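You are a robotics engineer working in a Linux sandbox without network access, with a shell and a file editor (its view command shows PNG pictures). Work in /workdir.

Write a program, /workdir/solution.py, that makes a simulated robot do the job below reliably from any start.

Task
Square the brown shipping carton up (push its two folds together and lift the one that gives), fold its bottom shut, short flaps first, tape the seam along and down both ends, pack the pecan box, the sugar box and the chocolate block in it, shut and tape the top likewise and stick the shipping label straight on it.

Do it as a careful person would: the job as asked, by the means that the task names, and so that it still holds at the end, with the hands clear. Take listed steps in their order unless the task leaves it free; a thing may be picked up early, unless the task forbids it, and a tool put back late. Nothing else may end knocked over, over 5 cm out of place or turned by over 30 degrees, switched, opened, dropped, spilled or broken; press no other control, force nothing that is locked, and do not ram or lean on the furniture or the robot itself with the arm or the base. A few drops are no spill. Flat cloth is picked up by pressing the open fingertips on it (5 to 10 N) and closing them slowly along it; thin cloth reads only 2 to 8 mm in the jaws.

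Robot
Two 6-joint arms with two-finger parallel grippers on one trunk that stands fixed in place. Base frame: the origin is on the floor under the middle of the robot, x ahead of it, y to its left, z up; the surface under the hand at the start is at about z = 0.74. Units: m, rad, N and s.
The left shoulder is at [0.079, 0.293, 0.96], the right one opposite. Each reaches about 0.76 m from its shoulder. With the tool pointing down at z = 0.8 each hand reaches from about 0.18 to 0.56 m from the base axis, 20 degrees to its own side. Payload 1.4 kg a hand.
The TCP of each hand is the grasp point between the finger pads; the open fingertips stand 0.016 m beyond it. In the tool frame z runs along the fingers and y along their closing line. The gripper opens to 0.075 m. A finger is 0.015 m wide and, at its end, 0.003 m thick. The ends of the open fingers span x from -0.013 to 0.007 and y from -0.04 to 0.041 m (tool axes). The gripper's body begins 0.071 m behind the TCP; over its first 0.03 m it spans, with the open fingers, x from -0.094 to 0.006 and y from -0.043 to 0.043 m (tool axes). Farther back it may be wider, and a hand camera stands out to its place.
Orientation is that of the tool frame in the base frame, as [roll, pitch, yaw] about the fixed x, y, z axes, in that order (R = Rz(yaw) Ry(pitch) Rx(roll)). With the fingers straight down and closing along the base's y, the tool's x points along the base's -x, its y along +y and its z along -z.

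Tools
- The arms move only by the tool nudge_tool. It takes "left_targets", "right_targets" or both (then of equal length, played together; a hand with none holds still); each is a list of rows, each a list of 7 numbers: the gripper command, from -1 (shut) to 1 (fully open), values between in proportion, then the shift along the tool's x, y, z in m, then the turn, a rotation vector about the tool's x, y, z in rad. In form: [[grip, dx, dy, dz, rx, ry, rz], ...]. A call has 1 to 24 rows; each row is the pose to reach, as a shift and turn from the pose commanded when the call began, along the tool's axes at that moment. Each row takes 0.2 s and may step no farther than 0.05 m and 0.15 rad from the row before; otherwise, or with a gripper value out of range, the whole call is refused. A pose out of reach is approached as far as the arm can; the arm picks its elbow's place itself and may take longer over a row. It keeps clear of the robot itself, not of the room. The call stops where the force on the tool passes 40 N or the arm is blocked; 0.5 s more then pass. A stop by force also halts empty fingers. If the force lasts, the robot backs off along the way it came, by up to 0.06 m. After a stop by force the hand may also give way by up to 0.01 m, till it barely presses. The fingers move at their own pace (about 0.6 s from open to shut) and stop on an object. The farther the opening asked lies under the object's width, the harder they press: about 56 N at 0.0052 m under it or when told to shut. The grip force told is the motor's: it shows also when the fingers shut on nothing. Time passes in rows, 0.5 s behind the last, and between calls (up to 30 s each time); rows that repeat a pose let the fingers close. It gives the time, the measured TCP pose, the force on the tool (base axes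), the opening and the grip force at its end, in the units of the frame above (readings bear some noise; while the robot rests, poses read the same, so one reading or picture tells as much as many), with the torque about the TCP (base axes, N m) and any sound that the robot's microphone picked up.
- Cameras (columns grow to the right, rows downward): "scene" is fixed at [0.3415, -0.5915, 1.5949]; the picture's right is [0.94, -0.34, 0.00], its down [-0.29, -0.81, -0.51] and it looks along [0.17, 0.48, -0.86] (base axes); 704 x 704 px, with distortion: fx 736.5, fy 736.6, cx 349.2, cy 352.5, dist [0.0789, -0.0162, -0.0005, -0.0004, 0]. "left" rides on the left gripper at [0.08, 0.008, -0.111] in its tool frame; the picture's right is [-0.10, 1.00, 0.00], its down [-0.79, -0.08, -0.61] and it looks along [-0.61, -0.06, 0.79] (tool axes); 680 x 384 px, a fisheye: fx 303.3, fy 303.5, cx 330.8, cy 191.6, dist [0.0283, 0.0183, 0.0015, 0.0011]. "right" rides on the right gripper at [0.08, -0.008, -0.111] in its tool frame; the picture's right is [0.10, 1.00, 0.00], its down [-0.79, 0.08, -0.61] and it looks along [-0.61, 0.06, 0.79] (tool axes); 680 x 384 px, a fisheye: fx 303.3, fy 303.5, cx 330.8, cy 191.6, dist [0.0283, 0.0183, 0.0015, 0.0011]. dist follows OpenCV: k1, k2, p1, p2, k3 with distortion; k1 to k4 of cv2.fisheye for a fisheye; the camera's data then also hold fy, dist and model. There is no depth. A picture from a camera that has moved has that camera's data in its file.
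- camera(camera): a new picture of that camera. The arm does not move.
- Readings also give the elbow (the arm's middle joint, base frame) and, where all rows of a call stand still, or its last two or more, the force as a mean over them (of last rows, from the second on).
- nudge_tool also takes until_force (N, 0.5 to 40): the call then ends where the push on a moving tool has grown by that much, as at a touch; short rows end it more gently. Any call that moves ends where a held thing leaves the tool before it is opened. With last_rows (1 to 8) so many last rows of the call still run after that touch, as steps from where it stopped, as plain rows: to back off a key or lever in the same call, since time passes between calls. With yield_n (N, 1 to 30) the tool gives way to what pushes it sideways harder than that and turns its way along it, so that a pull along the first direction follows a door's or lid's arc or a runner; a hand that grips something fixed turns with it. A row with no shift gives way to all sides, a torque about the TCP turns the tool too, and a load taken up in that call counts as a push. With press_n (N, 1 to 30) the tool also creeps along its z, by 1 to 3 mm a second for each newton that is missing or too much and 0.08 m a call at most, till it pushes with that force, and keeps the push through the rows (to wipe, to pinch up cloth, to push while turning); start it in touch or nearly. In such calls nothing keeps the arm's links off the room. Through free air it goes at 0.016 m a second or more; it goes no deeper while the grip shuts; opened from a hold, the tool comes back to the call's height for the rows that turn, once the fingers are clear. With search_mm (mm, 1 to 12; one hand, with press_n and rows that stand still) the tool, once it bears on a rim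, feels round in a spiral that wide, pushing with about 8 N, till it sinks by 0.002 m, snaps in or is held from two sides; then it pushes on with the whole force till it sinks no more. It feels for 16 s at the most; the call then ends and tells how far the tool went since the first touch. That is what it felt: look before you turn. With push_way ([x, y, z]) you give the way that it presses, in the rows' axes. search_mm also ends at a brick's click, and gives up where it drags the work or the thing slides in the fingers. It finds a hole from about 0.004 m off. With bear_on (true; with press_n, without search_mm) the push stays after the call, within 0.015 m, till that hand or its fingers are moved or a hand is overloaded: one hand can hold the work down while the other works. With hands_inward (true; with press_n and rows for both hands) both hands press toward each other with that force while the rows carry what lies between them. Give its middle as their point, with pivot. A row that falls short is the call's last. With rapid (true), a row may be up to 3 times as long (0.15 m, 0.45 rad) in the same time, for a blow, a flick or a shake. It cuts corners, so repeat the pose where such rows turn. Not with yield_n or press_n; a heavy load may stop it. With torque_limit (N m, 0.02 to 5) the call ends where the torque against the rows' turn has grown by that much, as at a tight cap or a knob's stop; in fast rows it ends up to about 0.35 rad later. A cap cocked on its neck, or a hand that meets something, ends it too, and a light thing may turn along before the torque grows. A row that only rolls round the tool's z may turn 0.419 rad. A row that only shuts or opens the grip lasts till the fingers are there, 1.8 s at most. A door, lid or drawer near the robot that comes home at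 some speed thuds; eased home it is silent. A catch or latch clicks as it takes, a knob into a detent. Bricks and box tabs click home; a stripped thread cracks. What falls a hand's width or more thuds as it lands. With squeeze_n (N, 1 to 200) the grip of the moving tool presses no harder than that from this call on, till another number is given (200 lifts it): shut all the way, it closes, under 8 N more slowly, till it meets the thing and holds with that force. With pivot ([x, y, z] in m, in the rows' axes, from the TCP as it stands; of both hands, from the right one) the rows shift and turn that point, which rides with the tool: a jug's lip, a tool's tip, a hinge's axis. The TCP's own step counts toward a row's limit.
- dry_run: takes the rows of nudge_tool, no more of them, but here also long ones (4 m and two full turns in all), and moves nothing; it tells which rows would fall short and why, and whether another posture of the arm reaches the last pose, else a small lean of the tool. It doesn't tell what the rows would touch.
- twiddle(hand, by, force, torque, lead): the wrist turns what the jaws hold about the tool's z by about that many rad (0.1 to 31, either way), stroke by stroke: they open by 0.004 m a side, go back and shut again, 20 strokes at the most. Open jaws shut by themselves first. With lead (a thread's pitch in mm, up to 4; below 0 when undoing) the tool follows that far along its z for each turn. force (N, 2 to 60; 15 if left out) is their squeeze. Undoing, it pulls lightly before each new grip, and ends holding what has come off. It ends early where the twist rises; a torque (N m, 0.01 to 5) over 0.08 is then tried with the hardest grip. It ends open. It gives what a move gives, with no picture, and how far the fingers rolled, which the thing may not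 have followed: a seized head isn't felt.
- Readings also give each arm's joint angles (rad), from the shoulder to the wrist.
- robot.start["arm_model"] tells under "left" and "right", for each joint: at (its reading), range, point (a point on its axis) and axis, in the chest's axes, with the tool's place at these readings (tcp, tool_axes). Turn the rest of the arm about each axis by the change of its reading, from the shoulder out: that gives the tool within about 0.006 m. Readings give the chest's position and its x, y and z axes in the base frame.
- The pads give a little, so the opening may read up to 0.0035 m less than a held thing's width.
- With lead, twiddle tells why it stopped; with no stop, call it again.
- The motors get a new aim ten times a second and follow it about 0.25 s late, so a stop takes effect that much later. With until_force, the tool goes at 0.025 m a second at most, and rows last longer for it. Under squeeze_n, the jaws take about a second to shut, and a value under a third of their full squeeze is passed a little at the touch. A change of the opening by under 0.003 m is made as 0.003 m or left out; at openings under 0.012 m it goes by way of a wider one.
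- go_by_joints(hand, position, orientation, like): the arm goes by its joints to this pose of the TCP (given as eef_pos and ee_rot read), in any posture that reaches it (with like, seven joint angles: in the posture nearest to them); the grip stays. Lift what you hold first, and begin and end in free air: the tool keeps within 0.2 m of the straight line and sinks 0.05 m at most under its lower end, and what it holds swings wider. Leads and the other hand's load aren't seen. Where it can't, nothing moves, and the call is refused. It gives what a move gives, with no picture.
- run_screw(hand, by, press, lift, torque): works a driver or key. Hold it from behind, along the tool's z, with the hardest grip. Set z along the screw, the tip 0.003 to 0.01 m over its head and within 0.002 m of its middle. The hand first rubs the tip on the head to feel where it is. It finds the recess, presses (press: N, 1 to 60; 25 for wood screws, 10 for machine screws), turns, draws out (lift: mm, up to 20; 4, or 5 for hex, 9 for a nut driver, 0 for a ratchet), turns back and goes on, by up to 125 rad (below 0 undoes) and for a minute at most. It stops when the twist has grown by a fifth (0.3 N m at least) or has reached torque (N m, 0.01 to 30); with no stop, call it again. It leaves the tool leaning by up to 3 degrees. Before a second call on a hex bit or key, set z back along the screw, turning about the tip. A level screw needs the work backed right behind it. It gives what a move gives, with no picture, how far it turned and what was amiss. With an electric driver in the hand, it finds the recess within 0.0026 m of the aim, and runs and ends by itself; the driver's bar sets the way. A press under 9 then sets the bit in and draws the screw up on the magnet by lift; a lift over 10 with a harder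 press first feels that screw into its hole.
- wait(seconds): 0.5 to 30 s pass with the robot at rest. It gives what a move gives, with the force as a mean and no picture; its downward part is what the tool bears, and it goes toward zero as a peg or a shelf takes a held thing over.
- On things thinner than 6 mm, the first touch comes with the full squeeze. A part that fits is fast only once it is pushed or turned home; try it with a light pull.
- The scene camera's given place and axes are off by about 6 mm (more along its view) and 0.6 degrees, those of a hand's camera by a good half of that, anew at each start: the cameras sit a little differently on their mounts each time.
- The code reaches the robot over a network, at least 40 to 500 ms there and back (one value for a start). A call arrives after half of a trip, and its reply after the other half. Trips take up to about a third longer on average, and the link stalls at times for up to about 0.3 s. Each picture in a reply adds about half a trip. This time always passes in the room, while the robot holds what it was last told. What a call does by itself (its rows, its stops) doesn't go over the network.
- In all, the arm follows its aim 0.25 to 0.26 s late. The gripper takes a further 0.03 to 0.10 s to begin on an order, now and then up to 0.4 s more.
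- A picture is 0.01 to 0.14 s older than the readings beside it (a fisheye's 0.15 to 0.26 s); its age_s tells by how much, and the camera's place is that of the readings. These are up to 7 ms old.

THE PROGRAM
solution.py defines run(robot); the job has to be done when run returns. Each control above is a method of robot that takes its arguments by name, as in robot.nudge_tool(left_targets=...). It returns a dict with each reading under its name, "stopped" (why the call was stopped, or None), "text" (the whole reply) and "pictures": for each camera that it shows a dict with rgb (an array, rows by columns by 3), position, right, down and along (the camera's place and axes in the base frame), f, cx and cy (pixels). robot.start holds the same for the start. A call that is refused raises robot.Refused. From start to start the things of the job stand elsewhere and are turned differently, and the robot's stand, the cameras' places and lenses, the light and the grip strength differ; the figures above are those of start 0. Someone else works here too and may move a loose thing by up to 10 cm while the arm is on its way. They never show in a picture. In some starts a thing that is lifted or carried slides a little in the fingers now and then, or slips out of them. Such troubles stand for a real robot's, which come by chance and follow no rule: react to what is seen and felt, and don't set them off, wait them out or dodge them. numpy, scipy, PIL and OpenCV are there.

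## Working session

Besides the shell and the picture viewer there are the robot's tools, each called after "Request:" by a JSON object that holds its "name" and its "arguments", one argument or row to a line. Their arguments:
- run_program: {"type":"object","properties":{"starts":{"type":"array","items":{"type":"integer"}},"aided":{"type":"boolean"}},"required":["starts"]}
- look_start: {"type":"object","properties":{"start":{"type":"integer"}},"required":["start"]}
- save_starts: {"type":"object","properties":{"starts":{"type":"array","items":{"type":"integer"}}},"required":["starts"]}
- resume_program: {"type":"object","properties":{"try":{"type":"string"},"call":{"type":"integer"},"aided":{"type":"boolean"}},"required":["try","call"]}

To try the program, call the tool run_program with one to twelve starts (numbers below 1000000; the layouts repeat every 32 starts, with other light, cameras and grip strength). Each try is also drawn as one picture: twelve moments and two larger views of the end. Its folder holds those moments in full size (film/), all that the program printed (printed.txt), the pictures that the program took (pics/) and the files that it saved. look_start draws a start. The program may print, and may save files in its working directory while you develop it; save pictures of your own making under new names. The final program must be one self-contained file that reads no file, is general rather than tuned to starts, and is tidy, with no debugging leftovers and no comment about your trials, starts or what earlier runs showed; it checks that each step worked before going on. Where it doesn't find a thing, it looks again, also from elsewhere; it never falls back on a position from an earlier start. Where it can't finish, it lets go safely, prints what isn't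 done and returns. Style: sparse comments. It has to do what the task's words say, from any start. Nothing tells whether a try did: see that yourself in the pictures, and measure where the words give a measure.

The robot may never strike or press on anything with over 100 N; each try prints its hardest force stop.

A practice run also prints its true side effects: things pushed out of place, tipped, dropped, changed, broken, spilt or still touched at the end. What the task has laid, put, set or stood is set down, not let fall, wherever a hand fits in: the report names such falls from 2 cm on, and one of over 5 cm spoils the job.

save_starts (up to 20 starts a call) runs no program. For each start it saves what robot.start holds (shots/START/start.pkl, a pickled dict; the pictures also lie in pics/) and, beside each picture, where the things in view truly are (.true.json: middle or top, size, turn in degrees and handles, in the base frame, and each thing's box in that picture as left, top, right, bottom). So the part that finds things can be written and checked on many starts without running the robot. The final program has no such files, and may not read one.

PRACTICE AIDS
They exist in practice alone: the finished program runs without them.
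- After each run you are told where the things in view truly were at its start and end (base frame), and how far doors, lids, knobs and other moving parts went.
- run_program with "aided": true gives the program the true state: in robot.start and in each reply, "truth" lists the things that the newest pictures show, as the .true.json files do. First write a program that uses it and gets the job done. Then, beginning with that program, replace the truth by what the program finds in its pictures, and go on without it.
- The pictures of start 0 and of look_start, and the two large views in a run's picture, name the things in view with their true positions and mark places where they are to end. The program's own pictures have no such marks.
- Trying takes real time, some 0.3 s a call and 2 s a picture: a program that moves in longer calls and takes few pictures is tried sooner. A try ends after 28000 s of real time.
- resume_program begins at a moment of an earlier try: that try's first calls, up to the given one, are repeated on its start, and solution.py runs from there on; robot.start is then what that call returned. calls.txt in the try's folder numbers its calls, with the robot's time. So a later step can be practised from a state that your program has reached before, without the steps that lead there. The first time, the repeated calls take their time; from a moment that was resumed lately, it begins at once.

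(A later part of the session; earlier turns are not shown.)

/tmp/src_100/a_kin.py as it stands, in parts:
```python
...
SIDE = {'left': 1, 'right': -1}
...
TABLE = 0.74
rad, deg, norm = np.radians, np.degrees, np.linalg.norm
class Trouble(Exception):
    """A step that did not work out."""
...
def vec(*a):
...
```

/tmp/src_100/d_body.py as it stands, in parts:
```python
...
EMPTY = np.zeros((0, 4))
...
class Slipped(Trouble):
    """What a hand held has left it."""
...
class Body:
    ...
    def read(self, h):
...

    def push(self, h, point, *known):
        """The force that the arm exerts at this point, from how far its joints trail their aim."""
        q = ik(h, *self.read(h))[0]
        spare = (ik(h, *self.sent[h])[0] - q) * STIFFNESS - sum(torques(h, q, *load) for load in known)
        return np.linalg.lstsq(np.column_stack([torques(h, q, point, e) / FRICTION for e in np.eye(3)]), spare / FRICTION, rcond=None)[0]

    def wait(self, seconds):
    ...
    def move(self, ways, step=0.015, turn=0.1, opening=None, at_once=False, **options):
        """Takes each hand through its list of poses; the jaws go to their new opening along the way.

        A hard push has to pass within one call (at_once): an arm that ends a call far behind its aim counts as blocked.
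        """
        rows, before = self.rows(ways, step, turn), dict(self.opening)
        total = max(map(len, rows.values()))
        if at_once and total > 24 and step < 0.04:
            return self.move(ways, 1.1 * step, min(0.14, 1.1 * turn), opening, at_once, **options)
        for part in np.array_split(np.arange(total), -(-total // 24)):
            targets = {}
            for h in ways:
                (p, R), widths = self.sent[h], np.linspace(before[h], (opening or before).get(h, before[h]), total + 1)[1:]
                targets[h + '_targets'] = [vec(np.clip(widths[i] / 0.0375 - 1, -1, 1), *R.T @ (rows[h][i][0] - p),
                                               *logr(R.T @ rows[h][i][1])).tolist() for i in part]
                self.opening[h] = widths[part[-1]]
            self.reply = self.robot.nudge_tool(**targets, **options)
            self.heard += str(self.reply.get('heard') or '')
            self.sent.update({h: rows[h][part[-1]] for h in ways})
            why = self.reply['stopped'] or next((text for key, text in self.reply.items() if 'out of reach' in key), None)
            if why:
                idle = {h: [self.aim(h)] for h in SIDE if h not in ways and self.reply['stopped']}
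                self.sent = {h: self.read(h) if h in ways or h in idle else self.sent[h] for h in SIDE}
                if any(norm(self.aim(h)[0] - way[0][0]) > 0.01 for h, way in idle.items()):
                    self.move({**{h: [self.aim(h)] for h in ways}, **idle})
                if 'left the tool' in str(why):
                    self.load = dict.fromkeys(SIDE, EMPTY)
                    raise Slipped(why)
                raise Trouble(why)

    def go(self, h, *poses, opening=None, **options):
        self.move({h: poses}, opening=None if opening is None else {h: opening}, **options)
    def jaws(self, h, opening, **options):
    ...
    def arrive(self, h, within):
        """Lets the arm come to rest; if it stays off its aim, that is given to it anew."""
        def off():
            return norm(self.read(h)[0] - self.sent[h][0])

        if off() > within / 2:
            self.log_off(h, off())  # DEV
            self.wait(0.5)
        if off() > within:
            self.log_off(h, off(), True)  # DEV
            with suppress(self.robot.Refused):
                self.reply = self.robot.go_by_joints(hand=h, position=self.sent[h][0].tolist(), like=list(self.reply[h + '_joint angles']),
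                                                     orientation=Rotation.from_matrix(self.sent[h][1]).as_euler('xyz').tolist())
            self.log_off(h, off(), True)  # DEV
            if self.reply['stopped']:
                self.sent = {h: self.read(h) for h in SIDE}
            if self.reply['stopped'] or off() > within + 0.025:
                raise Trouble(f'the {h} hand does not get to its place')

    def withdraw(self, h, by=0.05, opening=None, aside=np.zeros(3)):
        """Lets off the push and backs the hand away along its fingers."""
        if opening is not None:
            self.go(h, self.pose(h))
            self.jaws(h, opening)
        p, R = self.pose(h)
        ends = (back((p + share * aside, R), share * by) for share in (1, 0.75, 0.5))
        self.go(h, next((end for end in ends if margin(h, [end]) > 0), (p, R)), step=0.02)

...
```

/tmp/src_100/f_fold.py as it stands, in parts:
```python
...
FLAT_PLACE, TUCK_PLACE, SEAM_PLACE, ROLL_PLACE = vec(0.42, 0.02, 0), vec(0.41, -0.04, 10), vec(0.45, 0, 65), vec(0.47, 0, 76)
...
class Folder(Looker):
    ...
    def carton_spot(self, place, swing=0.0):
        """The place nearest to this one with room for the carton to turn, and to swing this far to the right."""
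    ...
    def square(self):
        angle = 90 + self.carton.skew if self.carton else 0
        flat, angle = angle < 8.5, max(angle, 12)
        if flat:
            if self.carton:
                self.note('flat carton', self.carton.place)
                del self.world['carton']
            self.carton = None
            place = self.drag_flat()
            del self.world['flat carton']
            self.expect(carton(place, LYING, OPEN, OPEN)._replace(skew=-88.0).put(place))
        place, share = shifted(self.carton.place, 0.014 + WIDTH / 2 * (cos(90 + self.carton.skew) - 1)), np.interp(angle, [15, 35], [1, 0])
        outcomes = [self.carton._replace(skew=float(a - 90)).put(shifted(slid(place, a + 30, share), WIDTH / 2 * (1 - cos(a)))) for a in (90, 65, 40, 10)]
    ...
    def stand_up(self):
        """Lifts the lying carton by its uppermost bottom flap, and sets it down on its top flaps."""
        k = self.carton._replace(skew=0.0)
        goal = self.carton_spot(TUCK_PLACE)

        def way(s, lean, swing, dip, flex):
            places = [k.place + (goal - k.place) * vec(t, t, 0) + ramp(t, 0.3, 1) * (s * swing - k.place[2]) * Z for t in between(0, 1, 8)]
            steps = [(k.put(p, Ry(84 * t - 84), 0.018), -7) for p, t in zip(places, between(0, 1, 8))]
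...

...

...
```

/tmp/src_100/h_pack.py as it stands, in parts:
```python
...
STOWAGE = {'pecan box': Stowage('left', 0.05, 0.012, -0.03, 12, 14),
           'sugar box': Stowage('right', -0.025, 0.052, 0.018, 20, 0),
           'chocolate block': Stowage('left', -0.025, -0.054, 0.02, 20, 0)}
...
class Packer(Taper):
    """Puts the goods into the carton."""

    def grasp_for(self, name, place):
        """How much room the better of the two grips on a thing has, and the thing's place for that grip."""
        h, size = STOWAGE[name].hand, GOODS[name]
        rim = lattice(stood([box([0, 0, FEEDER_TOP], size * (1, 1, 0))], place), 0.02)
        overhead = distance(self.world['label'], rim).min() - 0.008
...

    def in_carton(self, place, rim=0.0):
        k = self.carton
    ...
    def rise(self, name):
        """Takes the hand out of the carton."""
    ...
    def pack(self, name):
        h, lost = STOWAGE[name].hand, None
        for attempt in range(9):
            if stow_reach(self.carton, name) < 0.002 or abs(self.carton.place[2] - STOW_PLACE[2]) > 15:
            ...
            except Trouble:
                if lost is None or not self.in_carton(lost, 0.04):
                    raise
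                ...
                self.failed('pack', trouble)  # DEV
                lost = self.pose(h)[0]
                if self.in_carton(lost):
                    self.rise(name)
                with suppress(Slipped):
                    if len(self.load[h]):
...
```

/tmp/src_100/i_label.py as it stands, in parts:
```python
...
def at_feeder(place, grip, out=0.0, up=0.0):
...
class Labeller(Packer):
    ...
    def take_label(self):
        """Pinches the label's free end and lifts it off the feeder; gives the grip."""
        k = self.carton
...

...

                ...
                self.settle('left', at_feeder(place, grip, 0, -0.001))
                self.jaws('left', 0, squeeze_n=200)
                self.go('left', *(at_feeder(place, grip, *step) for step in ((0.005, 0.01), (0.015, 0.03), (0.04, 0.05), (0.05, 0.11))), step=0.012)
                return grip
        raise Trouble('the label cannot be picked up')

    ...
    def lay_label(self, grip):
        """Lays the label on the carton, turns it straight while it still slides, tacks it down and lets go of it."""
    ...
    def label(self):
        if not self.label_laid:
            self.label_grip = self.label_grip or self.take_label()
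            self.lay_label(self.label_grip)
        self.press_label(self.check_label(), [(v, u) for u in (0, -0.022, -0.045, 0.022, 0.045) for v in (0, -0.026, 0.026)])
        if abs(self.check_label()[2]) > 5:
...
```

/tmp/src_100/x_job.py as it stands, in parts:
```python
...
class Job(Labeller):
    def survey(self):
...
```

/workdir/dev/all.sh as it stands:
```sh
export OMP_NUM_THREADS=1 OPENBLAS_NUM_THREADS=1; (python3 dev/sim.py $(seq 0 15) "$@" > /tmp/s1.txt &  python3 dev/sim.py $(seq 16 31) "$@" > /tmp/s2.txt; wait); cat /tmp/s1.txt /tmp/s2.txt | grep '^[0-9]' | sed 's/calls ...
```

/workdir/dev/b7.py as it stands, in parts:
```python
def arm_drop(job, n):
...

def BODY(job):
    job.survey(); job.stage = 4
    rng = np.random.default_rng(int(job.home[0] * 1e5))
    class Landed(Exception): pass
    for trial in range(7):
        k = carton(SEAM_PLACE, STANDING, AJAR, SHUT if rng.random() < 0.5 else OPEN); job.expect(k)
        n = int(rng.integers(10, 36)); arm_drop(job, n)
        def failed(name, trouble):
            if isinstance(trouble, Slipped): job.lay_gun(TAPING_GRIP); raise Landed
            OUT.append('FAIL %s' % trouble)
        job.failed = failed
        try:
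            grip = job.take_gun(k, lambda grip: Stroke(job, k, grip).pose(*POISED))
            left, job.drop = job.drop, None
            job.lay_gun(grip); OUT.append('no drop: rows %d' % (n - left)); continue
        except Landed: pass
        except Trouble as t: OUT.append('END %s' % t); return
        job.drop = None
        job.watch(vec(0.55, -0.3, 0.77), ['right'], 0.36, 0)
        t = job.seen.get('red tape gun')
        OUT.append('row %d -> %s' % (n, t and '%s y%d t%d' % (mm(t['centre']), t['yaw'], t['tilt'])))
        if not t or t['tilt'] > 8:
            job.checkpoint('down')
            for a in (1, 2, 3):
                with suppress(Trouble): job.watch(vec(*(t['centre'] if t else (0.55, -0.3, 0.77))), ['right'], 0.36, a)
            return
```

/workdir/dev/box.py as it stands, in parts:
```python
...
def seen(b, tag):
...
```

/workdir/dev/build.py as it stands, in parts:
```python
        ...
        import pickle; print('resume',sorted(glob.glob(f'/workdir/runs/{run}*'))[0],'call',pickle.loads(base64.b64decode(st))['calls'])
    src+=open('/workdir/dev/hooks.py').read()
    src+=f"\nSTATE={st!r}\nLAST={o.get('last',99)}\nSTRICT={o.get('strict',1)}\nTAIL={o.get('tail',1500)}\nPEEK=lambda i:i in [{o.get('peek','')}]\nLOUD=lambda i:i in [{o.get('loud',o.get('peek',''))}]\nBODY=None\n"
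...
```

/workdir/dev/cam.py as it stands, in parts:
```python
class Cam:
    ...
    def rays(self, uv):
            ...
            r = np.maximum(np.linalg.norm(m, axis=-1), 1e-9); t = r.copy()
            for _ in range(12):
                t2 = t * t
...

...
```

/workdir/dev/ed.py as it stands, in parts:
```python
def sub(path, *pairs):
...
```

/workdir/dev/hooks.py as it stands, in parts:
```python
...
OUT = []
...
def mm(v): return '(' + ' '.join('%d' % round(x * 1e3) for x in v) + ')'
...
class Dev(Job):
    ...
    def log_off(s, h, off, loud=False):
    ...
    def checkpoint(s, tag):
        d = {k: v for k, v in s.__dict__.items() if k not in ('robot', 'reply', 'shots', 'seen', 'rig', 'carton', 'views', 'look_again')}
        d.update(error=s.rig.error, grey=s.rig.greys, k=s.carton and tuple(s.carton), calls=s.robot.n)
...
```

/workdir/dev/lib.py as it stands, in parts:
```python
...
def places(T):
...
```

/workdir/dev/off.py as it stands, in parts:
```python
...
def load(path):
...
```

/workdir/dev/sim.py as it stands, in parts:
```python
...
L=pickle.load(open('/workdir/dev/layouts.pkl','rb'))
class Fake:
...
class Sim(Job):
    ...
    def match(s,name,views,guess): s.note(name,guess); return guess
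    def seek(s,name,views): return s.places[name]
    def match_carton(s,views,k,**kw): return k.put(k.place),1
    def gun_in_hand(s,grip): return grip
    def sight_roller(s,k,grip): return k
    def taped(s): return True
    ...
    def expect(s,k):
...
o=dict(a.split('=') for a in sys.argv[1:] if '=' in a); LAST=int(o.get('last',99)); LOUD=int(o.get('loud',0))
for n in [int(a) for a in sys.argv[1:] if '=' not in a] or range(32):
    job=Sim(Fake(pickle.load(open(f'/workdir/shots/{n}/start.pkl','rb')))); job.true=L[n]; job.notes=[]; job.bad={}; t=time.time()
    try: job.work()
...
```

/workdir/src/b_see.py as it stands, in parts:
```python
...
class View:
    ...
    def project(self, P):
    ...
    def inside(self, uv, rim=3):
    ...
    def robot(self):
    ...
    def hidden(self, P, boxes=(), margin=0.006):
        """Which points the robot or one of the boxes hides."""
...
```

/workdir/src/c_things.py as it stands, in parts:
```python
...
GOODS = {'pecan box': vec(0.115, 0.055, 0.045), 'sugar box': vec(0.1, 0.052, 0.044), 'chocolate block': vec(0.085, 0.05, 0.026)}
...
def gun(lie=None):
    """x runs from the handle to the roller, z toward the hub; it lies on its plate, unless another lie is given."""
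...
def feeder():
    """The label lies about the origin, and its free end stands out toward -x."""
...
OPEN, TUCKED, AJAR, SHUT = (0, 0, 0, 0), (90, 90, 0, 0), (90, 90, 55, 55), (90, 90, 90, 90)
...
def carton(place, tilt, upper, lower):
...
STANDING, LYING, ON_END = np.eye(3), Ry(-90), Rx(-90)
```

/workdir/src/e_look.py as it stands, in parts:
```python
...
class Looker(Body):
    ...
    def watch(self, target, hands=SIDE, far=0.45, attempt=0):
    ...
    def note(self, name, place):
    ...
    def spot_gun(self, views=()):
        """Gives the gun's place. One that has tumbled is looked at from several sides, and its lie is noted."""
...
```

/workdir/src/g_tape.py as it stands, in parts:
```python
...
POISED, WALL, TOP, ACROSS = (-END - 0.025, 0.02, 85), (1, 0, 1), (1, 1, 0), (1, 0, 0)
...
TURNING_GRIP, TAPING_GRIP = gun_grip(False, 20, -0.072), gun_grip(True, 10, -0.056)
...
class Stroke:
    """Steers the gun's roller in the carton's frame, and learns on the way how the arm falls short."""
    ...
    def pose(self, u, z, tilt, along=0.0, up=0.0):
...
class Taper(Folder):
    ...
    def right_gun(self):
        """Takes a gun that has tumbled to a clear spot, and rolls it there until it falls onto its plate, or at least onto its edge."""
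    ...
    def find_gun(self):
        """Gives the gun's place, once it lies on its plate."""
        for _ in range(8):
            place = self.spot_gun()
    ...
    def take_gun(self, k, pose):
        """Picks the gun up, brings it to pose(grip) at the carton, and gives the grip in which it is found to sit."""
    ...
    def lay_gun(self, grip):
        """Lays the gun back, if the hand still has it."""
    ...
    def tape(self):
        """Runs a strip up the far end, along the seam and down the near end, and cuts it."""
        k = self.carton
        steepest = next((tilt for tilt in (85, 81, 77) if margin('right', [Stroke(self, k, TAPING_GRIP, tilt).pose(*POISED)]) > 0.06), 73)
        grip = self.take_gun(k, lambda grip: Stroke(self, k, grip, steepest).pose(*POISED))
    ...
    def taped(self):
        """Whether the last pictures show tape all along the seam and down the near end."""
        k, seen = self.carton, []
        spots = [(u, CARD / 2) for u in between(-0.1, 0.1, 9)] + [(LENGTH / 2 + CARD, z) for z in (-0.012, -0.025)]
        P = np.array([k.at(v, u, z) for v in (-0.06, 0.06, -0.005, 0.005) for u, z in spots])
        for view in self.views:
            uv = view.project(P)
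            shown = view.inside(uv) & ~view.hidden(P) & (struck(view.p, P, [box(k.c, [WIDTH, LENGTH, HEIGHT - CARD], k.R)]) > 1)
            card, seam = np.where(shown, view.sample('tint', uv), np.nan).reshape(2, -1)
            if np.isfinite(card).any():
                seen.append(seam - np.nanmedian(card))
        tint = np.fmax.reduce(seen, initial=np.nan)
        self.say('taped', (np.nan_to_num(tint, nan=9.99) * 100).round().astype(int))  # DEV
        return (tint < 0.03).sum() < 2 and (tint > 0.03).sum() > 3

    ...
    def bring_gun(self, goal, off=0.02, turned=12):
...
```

```bash
cd /workdir; grep -n -B2 -A3 "0.052 rad" runs/101_start63/printed.txt | cut -c1-500; grep -rh " rad" runs/*/printed.txt | grep -v '^#' | cut -c1-260 | sort | uniq | head -12
```

```text
267-#591 down l(377 -73 754) F[ 0 -2 -2] f[-1  2  7] r(281 -237 983) F[0 0 1] f[0 1 0]
268-STOP l(378 -72 754) f[0 0 0] r(281 -237 983) f[0 0 0] : 3, the hardest at 40 N
269:row 1 (row 1: the arm can't take that pose from this posture; short by 0.0 m and 0.052 rad)
270-#593 pack:2002 lower:1967 jaws:781 go:778 move:2242 move:775
271-#594 out l(389 -65 924) F[-4  4  7] f[ 0  0 -1] r(281 -237 983) F[0 0 1] f[ 0  0 -1]
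272-STOP l(294 225 741) f[-1  1  3] r(281 -237 983) f[0 0 0] : 4, the hardest at 40 N stopped in row 5 (left hand): the force on the tool passed its limit at 40 N (the readings are from after the stop); the commanded pose is now the measured one
--
346-#672 work:2175 pack:1993 find:959
347-                                                                                                                                                                                                                                                                                                                                                                                                                                                                                                                
348:his posture; short by 0.0 m and 0.052 rad)
349-FAIL pack the chocolate block: stopped in row 5 (left hand): the force on the tool passed its limit at 40 N (the readings are from after the stop); the commanded pose is now the mea
350-FAIL pack the chocolate block: the chocolate block is not to be seen
351-FAIL pack the chocolate block: the chocolate block is not to be seen
<run_path>.Trouble: row 7 (row 7: the arm would meet the robot's body; short by 0.004 m and 0.017 rad)
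<run_path>.Trouble: row 7 (row 7: the arm would meet the robot's body; short by 0.008 m and 0.017 rad)
<run_path>.Trouble: row 7 (row 7: the arm would meet the robot's body; short by 0.009 m and 0.035 rad)
FAIL handling: row 1 (row 1: the arm would meet the other arm; short by 0.022 m and 0.052 rad)
FAIL handling: row 10 (row 10: the arm would meet the other arm; short by 0.006 m and 0.07 rad)
FAIL handling: row 18 (row 18: the arm would meet the robot's body; short by 0.007 m and 0.035 rad)
FAIL handling: row 19 (row 19: the arm would meet the robot's body; short by 0.011 m and 0.035 rad)
FAIL square the carton up: row 15 (row 15: the arm would meet the robot's body; short by 0.01 m and 0.017 rad)
FAIL square the carton up: row 7 (row 7: the arm would meet the robot's body; short by 0.004 m and 0.017 rad)
FAIL square the carton up: row 7 (row 7: the arm would meet the robot's body; short by 0.008 m and 0.017 rad)
FAIL square the carton up: row 7 (row 7: the arm would meet the robot's body; short by 0.009 m and 0.035 rad)
RuntimeError: row 1 (row 1: the arm can't take that pose from this posture; short by 0.0 m and 0.07 rad)
```

```bash
cd /workdir; cat > /tmp/e2.py <<'EOF'
exec(open('/workdir/dev/ed.py').read())
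sub('src/d_body.py',
("""            if why:
                idle =""", """            if why:
                nearly = not self.reply['stopped'] and all(self.lag(h) < 0.012 for h in ways)
                idle ="""),
("""                    raise Slipped(why)
                raise Trouble(why)
""", """                    raise Slipped(why)
                if not nearly:
                    raise Trouble(why)
"""),
("""    def push(self, h, point, *known):
""", """    def lag(self, h):
        return norm(self.read(h)[0] - self.sent[h][0])

    def push(self, h, point, *known):
"""),
("""        def off():
            return norm(self.read(h)[0] - self.sent[h][0])

        if off() > within / 2:
            self.log_off(h, off())  # DEV
            self.wait(0.5)
        if off() > within:
            self.log_off(h, off(), True)  # DEV
""", """        if self.lag(h) > within / 2:
            self.log_off(h, self.lag(h))  # DEV
            self.wait(0.5)
        if self.lag(h) > within:
            self.log_off(h, self.lag(h), True)  # DEV
"""),
("""            self.log_off(h, off(), True)  # DEV
            if self.reply['stopped']:
""", """            self.log_off(h, self.lag(h), True)  # DEV
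            if self.reply['stopped']:
"""),
("or off() > within + 0.025", "or self.lag(h) > within + 0.025"))
sub('src/g_tape.py',
("        return (tint < 0.03).sum() < 2 and (tint > 0.03).sum() > 3", "        return np.reshape(tint < 0.03, (2, -1)).any(0).sum() < 2 and (tint > 0.03).sum() > 3"),
("        k, seen = self.carton, []\n        spots", "        k = self.carton\n        spots"),
("        for view in self.views:\n            uv = view.project(P)\n            shown = view.inside(uv) & ~view.hidden(P) & (struck", "        tint = np.full(len(P) // 2, np.nan)\n        for view in self.views:\n            uv = view.project(P)\n            shown = view.inside(uv) & ~view.hidden(P) & (struck"),
("                seen.append(seam - np.nanmedian(card))\n        tint = np.fmax.reduce(seen, initial=np.nan)\n", "                tint = np.fmax(tint, seam - np.nanmedian(card))\n"),
("np.reshape(tint < 0.03, (2, -1)).any(0)", "(tint < 0.03).reshape(2, -1).any(0)"))
sub('src/h_pack.py',
("""        self.go(h, self.pose(h))
        self.jaws(h, GOODS[name][1] + 0.008)
        self.load[h] = EMPTY
""", """        self.load[h], self.last_held[name] = EMPTY, self.pose(h)[0]
        self.go(h, self.pose(h))
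        self.jaws(h, GOODS[name][1] + 0.008)
"""),
("        h, lost = STOWAGE[name].hand, None\n", "        h = STOWAGE[name].hand\n"),
("                if lost is None or not self.in_carton(lost, 0.04):", "                if name not in self.last_held or not self.in_carton(self.last_held[name], 0.04):"),
("""                lost = self.pose(h)[0]
                if self.in_carton(lost):
                    self.rise(name)
""", """                if isinstance(trouble, Slipped):
                    self.last_held[name] = self.pose(h)[0]
                if self.in_carton(self.pose(h)[0]):
                    self.rise(name)
"""),
('''    """Puts the goods into the carton."""
''', '''    """Puts the goods into the carton."""

    def __init__(self, robot):
        super().__init__(robot)
        self.last_held = {}
'''))
sub('src/i_label.py',
('''lifts it off the feeder; gives the grip."""''', '''lifts it off the feeder."""'''),
("""                self.jaws('left', 0, squeeze_n=200)
                self.go('left', *(at_feeder(place, grip, *step) for step in ((0.005, 0.01), (0.015, 0.03), (0.04, 0.05), (0.05, 0.11))), step=0.012)
                return grip
""", """                self.label_grip = grip
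                try:
                    self.jaws('left', 0, squeeze_n=200)
                except Trouble:
                    self.jaws('left', 0)
                return self.go('left', *(at_feeder(place, grip, *step) for step in ((0.005, 0.01), (0.015, 0.03), (0.04, 0.05), (0.05, 0.11))), step=0.012)
"""),
("""        if not self.label_laid:
            self.label_grip = self.label_grip or self.take_label()
            self.lay_label(self.label_grip)
""", """        if not self.label_laid and not self.label_grip:
            self.take_label()
        if not self.label_laid:
            self.lay_label(self.label_grip)
"""))
sub('src/x_job.py', ("range(8)", "range(12)"))
sub('src/f_fold.py',
("""        angle = 90 + self.carton.skew if self.carton else 0
        flat, angle""", """        angle = 90 + self.carton.skew if self.carton else 0
        if 87.5 < angle < 98:
            return
        flat, angle"""),
("""        k = self.carton._replace(skew=0.0)
        goal = self.carton_spot(TUCK_PLACE)
""", """        k, goal = self.carton._replace(skew=0.0), self.carton_spot(TUCK_PLACE)
        if k.R[2, 2] > 0.5:
            return
"""))
sub('dev/hooks.py', ("'carton', 'views', 'look_again')", "'carton', 'views', 'look_again', 'kinds')"))
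sub('dev/sim.py', ("    def seek(s,name,views): return s.places[name]\n", "    def seek(s,name,views): return s.places[name]\n    def spot_gun(s,views=()):\n        s.watch(vec(*s.places['tape gun'][:2],TABLE+0.03),['right'],0.36,0); return s.places['tape gun']\n"))
EOF
python3 /tmp/e2.py && sed -n '/def pack/,$p' src/h_pack.py; cat dev/lib.py dev/all.sh dev/build.py
```

```text
    def pack(self, name):
        h = STOWAGE[name].hand
        for attempt in range(9):
            if stow_reach(self.carton, name) < 0.002 or abs(self.carton.place[2] - STOW_PLACE[2]) > 15:
                self.swivel(choose(near(STOW_PLACE, 0.06, 0.01), lambda p: norm(p - STOW_PLACE) / 8,
                                   lambda p: [self.gap(RING, p, 'carton') + 0.02, stow_reach(self.carton.put(p), name)], 0.02), 0.01)
            try:
                if self.in_carton(self.find(name, [h])):
                    break
            except Trouble:
                if name not in self.last_held or not self.in_carton(self.last_held[name], 0.04):
                    raise
                break
            try:
                if self.pick(name, attempt):
                    self.approach((h, stow(self.carton, name, 0.21, 2)))
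                    self.lower(name)
                    self.rise(name)
                    break
            except Trouble as trouble:
                print(trouble)
                self.failed('pack', trouble)  # DEV
                if isinstance(trouble, Slipped):
                    self.last_held[name] = self.pose(h)[0]
                if self.in_carton(self.pose(h)[0]):
                    self.rise(name)
                with suppress(Slipped):
                    if len(self.load[h]):
                        self.put_back(name)
                self.jaws(h, 0.06)
                self.see_carton(self.carton)
        else:
            raise Trouble(f'the {name} cannot be picked up')
        self.world.pop(name, None)
        self.see_carton(self.carton)

import glob,pickle,json,time,sys
from PIL import Image
for f in sorted(glob.glob('/workdir/src/[a-x]_*.py')): exec(compile(open(f).read(),f,'exec'))
np.set_printoptions(precision=4, suppress=True, linewidth=200)
def rpy(r): return Rotation.from_euler('xyz', r).as_matrix()
def dataset(start,run='064'):
    data,st,T=pickle.load(open(f'/workdir/runs/{run}_start{start}/data.pkl','rb')); rig=Rig()
    return [View(c,p,{h:(vec(*r[h+'_eef_pos']),rpy(r[h+'_ee_rot'])) for h in SIDE},{h:hand_balls(r[h+'_width']) for h in SIDE},rig) for c,p,r in data],rig,T
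def flat_true(T):
    w=T['c back wall']; yaw=heading(-vec(*w['axis'])); return vec(*(vec(*w['centre'])+Rz(yaw)@vec(0,0.08,0))[:2],yaw)
def draw(view,parts,cover=(),reach=6,gamma=0.8,im=None):
    im=np.clip(255*(view.rgb/255)**gamma,0,255).astype(np.uint8).copy() if im is None else im
    for colour,boxes in parts.items():
        keep,uv,n=outline(view,boxes,edge_marks(boxes,0.008),cover)
        if not len(keep): continue
        m=find_edges(view,colour,uv,n,reach)
        for p,x in zip(uv,m): cv2.circle(im,tuple((p*4).round().astype(int).tolist()),5,(0,255,0) if abs(x)<2 else (255,0,255),-1,shift=2)
    return im
def save(ims,cols=1,w=None,path='/tmp/a.png'):
    if w: ims=[cv2.resize(i,(w,int(w*i.shape[0]/i.shape[1])),interpolation=cv2.INTER_AREA) for i in ims]
    rows=[ims[i:i+cols] for i in range(0,len(ims),cols)]; w=max(i.shape[1] for i in ims)
    W=np.zeros((sum(max(i.shape[0] for i in r) for r in rows),w*cols,3),np.uint8); y=0
    for r in rows:
        for k,i in enumerate(r): W[y:y+i.shape[0],k*w:k*w+i.shape[1]]=i if i.ndim==3 else i[...,None]
        y+=max(i.shape[0] for i in r)
    Image.fromarray(W).save(path)
def layout(s):
    T={}
    for c in ('scene','left','right'):
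        for t in json.load(open(f'/workdir/shots/{s}/pics/000_{c}.true.json'))['things']: T[t['name'].replace('brown shipping carton','c')]=t
    return T
def places(T):
    out={}
    for n,t in T.items():
        if n in GOODS: out[n]=vec(*t['centre'][:2],t['yaw'])
        if n=='red tape gun': out['tape gun']=vec(*t['centre'][:2],t['yaw'])
        if n=='shipping label': out['label']=vec(*t['centre'][:2],wrap(t['yaw']+90))
        if n=='c back wall': out['flat carton']=flat_true(T)
    return out
KEEP=False
def shots(run):
    """Views of a dev run, with its final rig errors; each has .truth, .n, .stage"""
    d=sorted(glob.glob(f'/workdir/runs/{run}*'))[0]; S,err=pickle.load(open(d+'/shots.pkl','rb')); rig=Rig(); rig.error=err.copy(); out=[]
    files=[f for f in sorted(glob.glob(d+'/pics/*.png')) if not f.split('/')[-1].startswith('000')]
    files=sorted(files,key=lambda f:int(f.split("/")[-1].split("_")[0]))[-len(S):]; assert all(m["name"] in f for m,f in zip(S,files))
    class Lazy:
        def __init__(s,m,f): s.m,s.f=m,f; s.__dict__.update(n=m['n'],name=m['name'],stage=m['stage'],truth=m['truth'])
        def __call__(s):
            m=s.m; KEEP or rig.greys.update({m['name']:[np.median([x['grey'] for x in S if x['name']==m['name']][:15],0)]}); R=m['told'][1]
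            pic=dict(rgb=np.array(Image.open(s.f).convert('RGB')),position=m['told'][0],right=R[:,0],down=R[:,1],along=R[:,2],f=m['f'][0],fy=m['f'][1],cx=m['c'][0],cy=m['c'][1],dist=m['k'],model='fisheye' if m['fisheye'] else '')
            v=View(m['name'],pic,m['read'],m['hands'],rig); v.truth,v.n,v.stage=m['truth'],m['n'],m['stage']; return v
    return [Lazy(m,f) for m,f in zip(S,files)],rig
export OMP_NUM_THREADS=1 OPENBLAS_NUM_THREADS=1; (python3 dev/sim.py $(seq 0 15) "$@" > /tmp/s1.txt &  python3 dev/sim.py $(seq 16 31) "$@" > /tmp/s2.txt; wait); cat /tmp/s1.txt /tmp/s2.txt | grep '^[0-9]' | sed 's/calls.*s  *\[/[/; /calls.*s *$/d' | cut -c1-420
"""build.py final | [last=N] [peek=1,2] [loud=1,2] [strict=0] [from=RUN:ck] [body=file] [tail=N]"""
import sys,glob,base64
src=''.join(open(f).read() for f in sorted(glob.glob('/workdir/src/[a-x]_*.py')))
if sys.argv[1:]==['final']:
    src=''.join(l for l in src.splitlines(True) if not l.rstrip().endswith('# DEV'))
else:
    o=dict(a.split('=') for a in sys.argv[1:]); st=''
    if 'from' in o:
        run,ck=o['from'].split(':'); st=base64.b64encode(open(sorted(glob.glob(f'/workdir/runs/{run}*'))[0]+f'/ck_{ck}.pkl','rb').read()).decode()
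        import pickle; print('resume',sorted(glob.glob(f'/workdir/runs/{run}*'))[0],'call',pickle.loads(base64.b64decode(st))['calls'])
    src+=open('/workdir/dev/hooks.py').read()
    src+=f"\nSTATE={st!r}\nLAST={o.get('last',99)}\nSTRICT={o.get('strict',1)}\nTAIL={o.get('tail',1500)}\nPEEK=lambda i:i in [{o.get('peek','')}]\nLOUD=lambda i:i in [{o.get('loud',o.get('peek',''))}]\nBODY=None\n"
    if 'body' in o: src+=open(f"/workdir/dev/{o['body']}.py").read()
compile(src,'s','exec'); open('/workdir/solution.py','w').write(src)
```

```bash
cd /workdir; cat > /tmp/e3.py <<'EOF'
exec(open('/workdir/dev/ed.py').read())
sub('src/h_pack.py',
("""        self.load[h], self.last_held[name] = EMPTY, self.pose(h)[0]
        self.go(h, self.pose(h))
""", """        self.go(h, self.pose(h))
        self.load[h], self.last_held[name] = EMPTY, self.pose(h)[0]
"""),
("""                if isinstance(trouble, Slipped):
                    self.last_held[name] = self.pose(h)[0]
""", """                self.last_held[name] = self.pose(h)[0]
"""))
EOF
python3 /tmp/e3.py; cat > /tmp/t6.py <<'EOF'
import sys; A=sys.argv[1:]; sys.argv=['x','0','last=-1']
src=open('/workdir/dev/sim.py').read(); exec(src[:src.index('for n in [int(a)')])
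LOUD=1
cases=[(1,(0.548,-0.172,-166,-21,-90)),(31,(0.66,-0.24,173,-21,-90)),(2,(0.586,-0.255,-166,-21,-90)),(7,(0.585,-0.155,-149,-18,-48)),(10,(0.6,-0.34,150,0,178)),(5,(0.64,-0.33,-145,0,180)),(22,(0.71,-0.29,122,-7,110)),(3,(0.6,-0.3,100,-21,-90)),(4,(0.55,-0.35,60,0,180)),(6,(0.55,-0.35,40,-7,90))]
for n,lie in cases[int(A[0])::2]:
    job=Sim(Fake(pickle.load(open(f'/workdir/shots/{n}/start.pkl','rb')))); job.true=L[n]; job.notes=[]; job.bad={}; job.stage=4
    job.survey(); del job.world['flat carton']; job.expect(carton(SEAM_PLACE,STANDING,AJAR,SHUT))
    for name in GOODS: 
        if n%2: job.world.pop(name)
    job.watch(vec(0.55,-0.3,0.77),SIDE)
    lie=vec(*lie); job.gun_lie=lie; job.kinds['tape gun']=gun(lie); job.note('tape gun',lie[:3]); t=time.time()
    print(n,lie)
    try: job.right_gun()
    except Exception: print(traceback.format_exc()[-500:])
    print('  ','%.0fs'%(time.time()-t),'; '.join('%s %d'%x for x in job.bad.items() if x[1]<=-1),flush=True)
EOF
export OMP_NUM_THREADS=1; python3 /tmp/t6.py 0 > /tmp/o1.txt 2>&1 & python3 /tmp/t6.py 1 > /tmp/o2.txt 2>&1; wait; cat /tmp/o1.txt /tmp/o2.txt | cut -c1-300
```

```text
1 [   0.548   -0.172 -166.     -21.     -90.   ]
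    right [   0.548   -0.172 -166.     -21.     -90.   ] 1 (0.052, array([   0.45,   -0.29, -166.  ,   -6.  ,  -30.  ]), np.float64(0.007201050898643827))
   2s [4]close_in:121 arms -1; [4]close_in:122 arms -9; [4]close_in:123 arms -13; [4]right_gun:230 arms -33; [4]right_gun:232 r tape gun -13; [4]right_gun:232 arms -6
2 [   0.586   -0.255 -166.     -21.     -90.   ]
    right [   0.586   -0.255 -166.     -21.     -90.   ] 1 (0.052, array([   0.5 ,   -0.29, -166.  ,   -6.  ,  -30.  ]), np.float64(0.015517478033839113))
   0s [4]right_gun:230 arms -42; [4]right_gun:232 r tape gun -13; [4]right_gun:232 arms -37
10 [  0.6   -0.34 150.     0.   178.  ]
    right [  0.6   -0.34 150.     0.   178.  ] 2 (0.03, array([  0.5 ,  -0.34, 175.  ,  -6.  , -30.  ]), np.float64(-0.04708871833164623))
    drag tape gun [-0.043  0.025  0.   ] 0.016 0.025
   5s [4]drag:152 arms -2; [4]drag:152 r tape gun -22
22 [  0.71  -0.29 122.    -7.   110.  ]
    right [  0.71  -0.29 122.    -7.   110.  ] 1 (0.022, array([  0.5 ,  -0.24, 172.  ,  -0.  ,  98.  ]), np.float64(0.013345021576245671))
   2s [4]right_gun:232 r tape gun -9
4 [  0.55  -0.35  60.     0.   180.  ]
    right [  0.55  -0.35  60.     0.   180.  ] 5 (0.022, array([  0.5 ,  -0.29, 140.  ,  -0.  ,  98.  ]), np.float64(0.01373987623489564))
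   5s [4]right_gun:232 r tape gun -13
31 [  0.66  -0.24 173.   -21.   -90.  ]
    right [  0.66  -0.24 173.   -21.   -90.  ] 0 None
    drag tape gun [-0.129 -0.055  0.   ] 0.016 0.049
   1s [4]drag:152 r tape gun -41
7 [   0.585   -0.155 -149.     -18.     -48.   ]
    right [   0.585   -0.155 -149.     -18.     -48.   ] 0 None
    drag tape gun [-0.068 -0.122  0.   ] 0.019 0.026
   1s [4]drag:152 arms -21; [4]drag:152 r tape gun -33
5 [   0.64   -0.33 -145.      0.    180.  ]
    right [   0.64   -0.33 -145.      0.    180.  ] 0 None
    drag tape gun [-0.127  0.059  0.   ] 0.016 0.069
   1s [4]drag:152 arms -12; [4]drag:152 r tape gun -19
3 [  0.6  -0.3 100.  -21.  -90. ]
    right [  0.6  -0.3 100.  -21.  -90. ] 0 None
    drag tape gun [-0.138 -0.024  0.   ] 0.019 0.03
   1s [4]drag:152 r tape gun -16
6 [ 0.55 -0.35 40.   -7.   90.  ]
    right [ 0.55 -0.35 40.   -7.   90.  ] 7 (0.03, array([ 0.5 , -0.29, 90.  , -0.  , 30.  ]), np.float64(0.014051479900475991))
   1s [4]right_gun:232 r tape gun -21
```

```bash
cd /workdir; python3 - <<'EOF'
s=open('dev/b7.py').read()
s=s[:s.index('def BODY')]+'''def BODY(job):
    job.survey(); job.stage = 4
    rng = np.random.default_rng(int(job.home[0] * 1e5))
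    class Landed(Exception): pass
    spot, right, drag = job.spot_gun, job.right_gun, job.drag
    def spot_gun(*a):
        n = job.robot.n; p = spot(*a); t = job.seen.get('red tape gun')
        if job.gun_lie is not None or not t or t['tilt'] > 8 or job.was:
            OUT.append('#%d+%d %s|%s' % (n, job.robot.n - n, t and '%s y%d t%d' % (mm(t['centre']), t['yaw'], t['tilt']), 'flat' if job.gun_lie is None else job.gun_lie[2:].round().astype(int)))
        job.was = job.gun_lie is not None
        return p
    def drag2(*a): OUT.append('drag'); return drag(*a)
    job.spot_gun, job.drag, job.was, bad = spot_gun, drag2, False, 0
    for trial in range(5):
        k = carton(SEAM_PLACE, STANDING, AJAR, SHUT if rng.random() < 0.5 else OPEN); job.expect(k)
        n = int(rng.integers(22, 36)); arm_drop(job, n)
        def failed(name, trouble):
            if isinstance(trouble, Slipped) and job.armed: job.armed = False; job.lay_gun(TAPING_GRIP); raise Landed
            OUT.append('FAIL %s' % str(trouble)[:60])
        job.failed, job.armed = failed, True
        try:
            grip = job.take_gun(k, lambda grip: Stroke(job, k, grip).pose(*POISED))
            job.drop = None; job.lay_gun(grip); OUT.append('no drop'); continue
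        except Landed: pass
        except Trouble as t: OUT.append('END %s' % t); return
        job.drop = None; OUT.append('row %d' % n); m = len(OUT)
        try: job.find_gun()
        except Trouble as t: OUT.append('END %s' % t); return
        bad += len(OUT) > m
        if bad > 1: break
    try: job.bring_gun(job.home); OUT.append('home')
    except Trouble as t: OUT.append('END %s' % t)
'''
open('dev/b7.py','w').write(s)
EOF
python3 dev/build.py body=b7 peek=99 loud=99 tail=700
```

```text
(no output)
```

Request:
{"name": "run_program", "arguments": {
  "starts": [1,5,10,31,14,20],
  "aided": true
}}

```text
start 1: the program ran to its end; ended at 297 s after 152 calls; force stops 0; side effects: none; picture: runs/102_start1/film.png
truly, at the start (base frame, m): pecan box middle [0.453, 0.21, 0.762], turned -87.0 degrees; brown shipping carton inside top [0.425, 0.0, 0.823], turned -90.0 degrees; sugar box middle [0.365, -0.35, 0.762], turned -92.0 degrees; chocolate block middle [0.348, 0.23, 0.753], turned 180.0 degrees; shipping label middle [0.568, 0.21, 0.815], turned -90.0 degrees; brown shipping carton back bottom flap middle [0.379, -0.16, 0.751], turned to 0.0 degrees (shut 90.0, open 0.0); brown shipping carton front bottom flap middle [0.379, 0.0, 0.742], turned to 0.0 degrees (shut 90.0, open 0.0); brown shipping carton right bottom flap middle [0.383, -0.19, 0.745], turned to -0.0 degrees (shut 90.0, open 0.0); brown shipping carton left bottom flap middle [0.383, 0.03, 0.748], turned to 0.0 degrees (shut 90.0, open 0.0); brown shipping carton back wall middle [0.475, -0.16, 0.751], turned to 178.0 degrees (shut 90.0, open 0.0); brown shipping carton right wall middle [0.475, -0.19, 0.745], turned to 2.0 degrees (shut 90.0, open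 0.0); brown shipping carton left wall middle [0.475, 0.03, 0.748], turned to 2.0 degrees (shut 90.0, open 0.0); brown shipping carton back top flap middle [0.571, -0.16, 0.751], turned to 0.0 degrees (shut 90.0, open 0.0); brown shipping carton front top flap middle [0.571, 0.0, 0.742], turned to 0.0 degrees (shut 90.0, open 0.0); brown shipping carton right top flap middle [0.567, -0.19, 0.745], turned to -0.0 degrees (shut 90.0, open 0.0); brown shipping carton left top flap middle [0.567, 0.03, 0.748], turned to 0.0 degrees (shut 90.0, open 0.0)
truly, at the end (base frame, m): brown shipping carton middle [0.475, 0.0, 0.742], turned -90.0 degrees; pecan box middle [0.453, 0.21, 0.762], turned -87.0 degrees; brown shipping carton inside top [0.425, 0.0, 0.823], turned -90.0 degrees; sugar box middle [0.365, -0.35, 0.762], turned -92.0 degrees; chocolate block middle [0.348, 0.23, 0.753], turned 180.0 degrees; shipping label middle [0.568, 0.21, 0.815], turned -90.0 degrees; red tape gun middle [0.528, -0.409, 0.779], turned -158.0 degrees; brown shipping carton right top flap middle [0.567, -0.19, 0.745], turned to 0.1 degrees (shut 90.0, open 0.0); brown shipping carton right wall middle [0.475, -0.19, 0.745], turned to 2.0 degrees (shut 90.0, open 0.0); brown shipping carton back top flap middle [0.571, -0.16, 0.751], turned to 0.1 degrees (shut 90.0, open 0.0); brown shipping carton back wall middle [0.475, -0.16, 0.751], turned to 178.0 degrees (shut 90.0, open 0.0); brown shipping carton right bottom flap middle [0.383, -0.19, 0.745], turned to 0.0 degrees (shut 90.0, open 0.0); brown shipping carton back bottom flap middle [0.379, -0.16, 0.751], turned to 0.0 degrees (shut 90.0, open 0.0); label feeder middle [0.594, 0.21, 0.777], turned -90.0 degrees; brown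 shipping carton left bottom flap middle [0.383, 0.03, 0.748], turned to 0.1 degrees (shut 90.0, open 0.0); brown shipping carton left wall middle [0.475, 0.03, 0.748], turned to 2.0 degrees (shut 90.0, open 0.0)
truly, parts that move: brown shipping carton back bottom flap turns from 90 (shut) to 0 (open) degrees: 0 at the start, 0 to 0 on the way, 0 at the end; brown shipping carton front bottom flap turns from 90 (shut) to 0 (open) degrees: 0 at the start, 0 to 0 on the way, 0 at the end; brown shipping carton right bottom flap turns from 90 (shut) to 0 (open) degrees: -0 at the start, -0 to -0 on the way, 0 at the end; brown shipping carton left bottom flap turns from 90 (shut) to 0 (open) degrees: 0 at the start, 0 to 0.1 on the way, 0.1 at the end; brown shipping carton back wall turns from 90 (shut) to 0 (open) degrees: 178 at the start, 178 to 178 on the way, 178 at the end; brown shipping carton right wall turns from 90 (shut) to 0 (open) degrees: 2 at the start, 2 to 2 on the way, 2 at the end; brown shipping carton left wall turns from 90 (shut) to 0 (open) degrees: 2 at the start, 2 to 2 on the way, 2 at the end; brown shipping carton back top flap turns from 90 (shut) to 0 (open) degrees: 0 at the start, 0 to 0.1 on the way, 0.1 at the end
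#150 lie [   0.487   -0.427 -159.646   -6.22   -14.471] 88.561
#150 saw tape gu (513 -411 -158) e(-15 -2 0) 0.53 2.2
#150 shift [   0.513   -0.411 -158.148] [ 0.522 -0.461 60.   ] [False, False, False, True] 0.061 9
#152 saw tape gu (513 -409 -161) e(-15 0 -3) 0.47 0.8
                                                                                                                                                                                                                                                                                                                                                                                                                                                                                                                                                                                                                                                                                                                                                                                                                                                                                                                                                                                                                                                                                                                                                                                                                                                                                                                                                                                                                                                                                                                                                                                                                                                                                                                                         
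SLIP #66 8.1s r(573 -217 1068)
row 24
#69+9 (569 -165 798) y-167 t92|[-169  -23  -90]
#91+7 (528 -409 779) y-158 t20|flat
#98+3 (528 -409 779) y-158 t20|flat
#104+3 (528 -409 779) y-158 t20|flat
#109+3 (528 -409 779) y-158 t20|flat
#114+3 (528 -409 779) y-158 t20|flat
#119+3 (528 -409 779) y-158 t20|flat
#124+3 (528 -409 779) y-158 t20|flat
#129+6 (528 -409 779) y-158 t20|flat
#137+3 (528 -409 779) y-158 t20|flat
#142+3 (528 -409 779) y-158 t20|flat
#147+3 (528 -409 779) y-158 t20|flat
END the tape gun cannot be picked up
calls 152 time 296 real 625

start 5: the program ran to its end; ended at 216 s after 131 calls; force stops 0; side effects: none; picture: runs/102_start5/film.png
truly, at the start (base frame, m): pecan box middle [0.442, 0.373, 0.762], turned 73.0 degrees; brown shipping carton inside top [0.422, 0.098, 0.823], turned -95.0 degrees; sugar box middle [0.345, -0.241, 0.762], turned -80.0 degrees; chocolate block middle [0.31, 0.326, 0.753], turned -73.0 degrees; shipping label middle [0.542, 0.306, 0.815], turned -95.0 degrees; brown shipping carton back bottom flap middle [0.363, -0.057, 0.751], turned to 0.0 degrees (shut 90.0, open 0.0); brown shipping carton right bottom flap middle [0.364, -0.088, 0.745], turned to -0.0 degrees (shut 90.0, open 0.0); brown shipping carton front bottom flap middle [0.376, 0.102, 0.742], turned to 0.0 degrees (shut 90.0, open 0.0); brown shipping carton left bottom flap middle [0.382, 0.132, 0.748], turned to 0.0 degrees (shut 90.0, open 0.0); brown shipping carton back wall middle [0.459, -0.065, 0.751], turned to 178.0 degrees (shut 90.0, open 0.0); brown shipping carton right wall middle [0.456, -0.095, 0.745], turned to 2.0 degrees (shut 90.0, open 0.0); label feeder middle [0.568, 0.304, 0.777], turned -95.0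 degrees; brown shipping carton left wall middle [0.474, 0.124, 0.748], turned to 2.0 degrees (shut 90.0, open 0.0); brown shipping carton back top flap middle [0.555, -0.073, 0.751], turned to 0.0 degrees (shut 90.0, open 0.0); brown shipping carton right top flap middle [0.549, -0.103, 0.745], turned to -0.0 degrees (shut 90.0, open 0.0); brown shipping carton front top flap middle [0.568, 0.087, 0.742], turned to 0.0 degrees (shut 90.0, open 0.0)
truly, at the end (base frame, m): brown shipping carton middle [0.467, 0.138, 0.742], turned -113.0 degrees; pecan box middle [0.442, 0.373, 0.762], turned 73.0 degrees; brown shipping carton inside top [0.421, 0.157, 0.823], turned -113.0 degrees; sugar box middle [0.343, -0.24, 0.762], turned -80.0 degrees; chocolate block middle [0.31, 0.326, 0.753], turned -73.0 degrees; shipping label middle [0.542, 0.306, 0.815], turned -95.0 degrees; brown shipping carton left bottom flap middle [0.393, 0.201, 0.748], turned to 0.3 degrees (shut 90.0, open 0.0); brown shipping carton front bottom flap middle [0.378, 0.175, 0.742], turned to 0.0 degrees (shut 90.0, open 0.0); brown shipping carton left wall middle [0.478, 0.165, 0.748], turned to 2.0 degrees (shut 90.0, open 0.0); label feeder middle [0.568, 0.304, 0.777], turned -95.0 degrees; brown shipping carton back bottom flap middle [0.316, 0.028, 0.751], turned to 0.4 degrees (shut 90.0, open 0.0); brown shipping carton left top flap middle [0.564, 0.13, 0.748], turned to 0.3 degrees (shut 90.0, open 0.0); brown shipping carton right bottom flap middle [0.308, -0.002, 0.744], turned to -0.1 degrees (shut 90.0, open 0.0); brown shipping carton front top flap middle [0.556, 0.1, 0.742], turned to 0.1 degrees (shut 90.0, open 0.0); brown shipping carton back wall middle [0.405, -0.01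, 0.751], turned to 178.0 degrees (shut 90.0, open 0.0); brown shipping carton right wall middle [0.393, -0.038, 0.745], turned to 2.0 degrees (shut 90.0, open 0.0)
truly, parts that move: brown shipping carton back bottom flap turns from 90 (shut) to 0 (open) degrees: 0 at the start, 0 to 0.4 on the way, 0.4 at the end; brown shipping carton right bottom flap turns from 90 (shut) to 0 (open) degrees: -0 at the start, -0.1 to -0 on the way, -0.1 at the end; brown shipping carton front bottom flap turns from 90 (shut) to 0 (open) degrees: 0 at the start, 0 to 0 on the way, 0 at the end; brown shipping carton left bottom flap turns from 90 (shut) to 0 (open) degrees: 0 at the start, 0 to 0.3 on the way, 0.3 at the end; brown shipping carton back wall turns from 90 (shut) to 0 (open) degrees: 178 at the start, 178 to 178 on the way, 178 at the end; brown shipping carton right wall turns from 90 (shut) to 0 (open) degrees: 2 at the start, 2 to 2 on the way, 2 at the end; brown shipping carton left wall turns from 90 (shut) to 0 (open) degrees: 2 at the start, 2 to 2 on the way, 2 at the end; brown shipping carton back top flap turns from 90 (shut) to 0 (open) degrees: 0 at the start, 0 to 0.1 on the way, 0.1 at the end
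: 0.0749
left_gripper_force: 0.0
left_joint angles: [-0.031, -0.073, 0.0, 1.855, 1.182, 1.091, -1.208]
left_elbow: [0.0598, 0.2998, 1.22
the held thing left the tool
#131 lie [   0.656    0.057 -107.878   -0.755   -3.212] 48.23
#131 saw tape gu (656 92 -107) e 0.80 0.4
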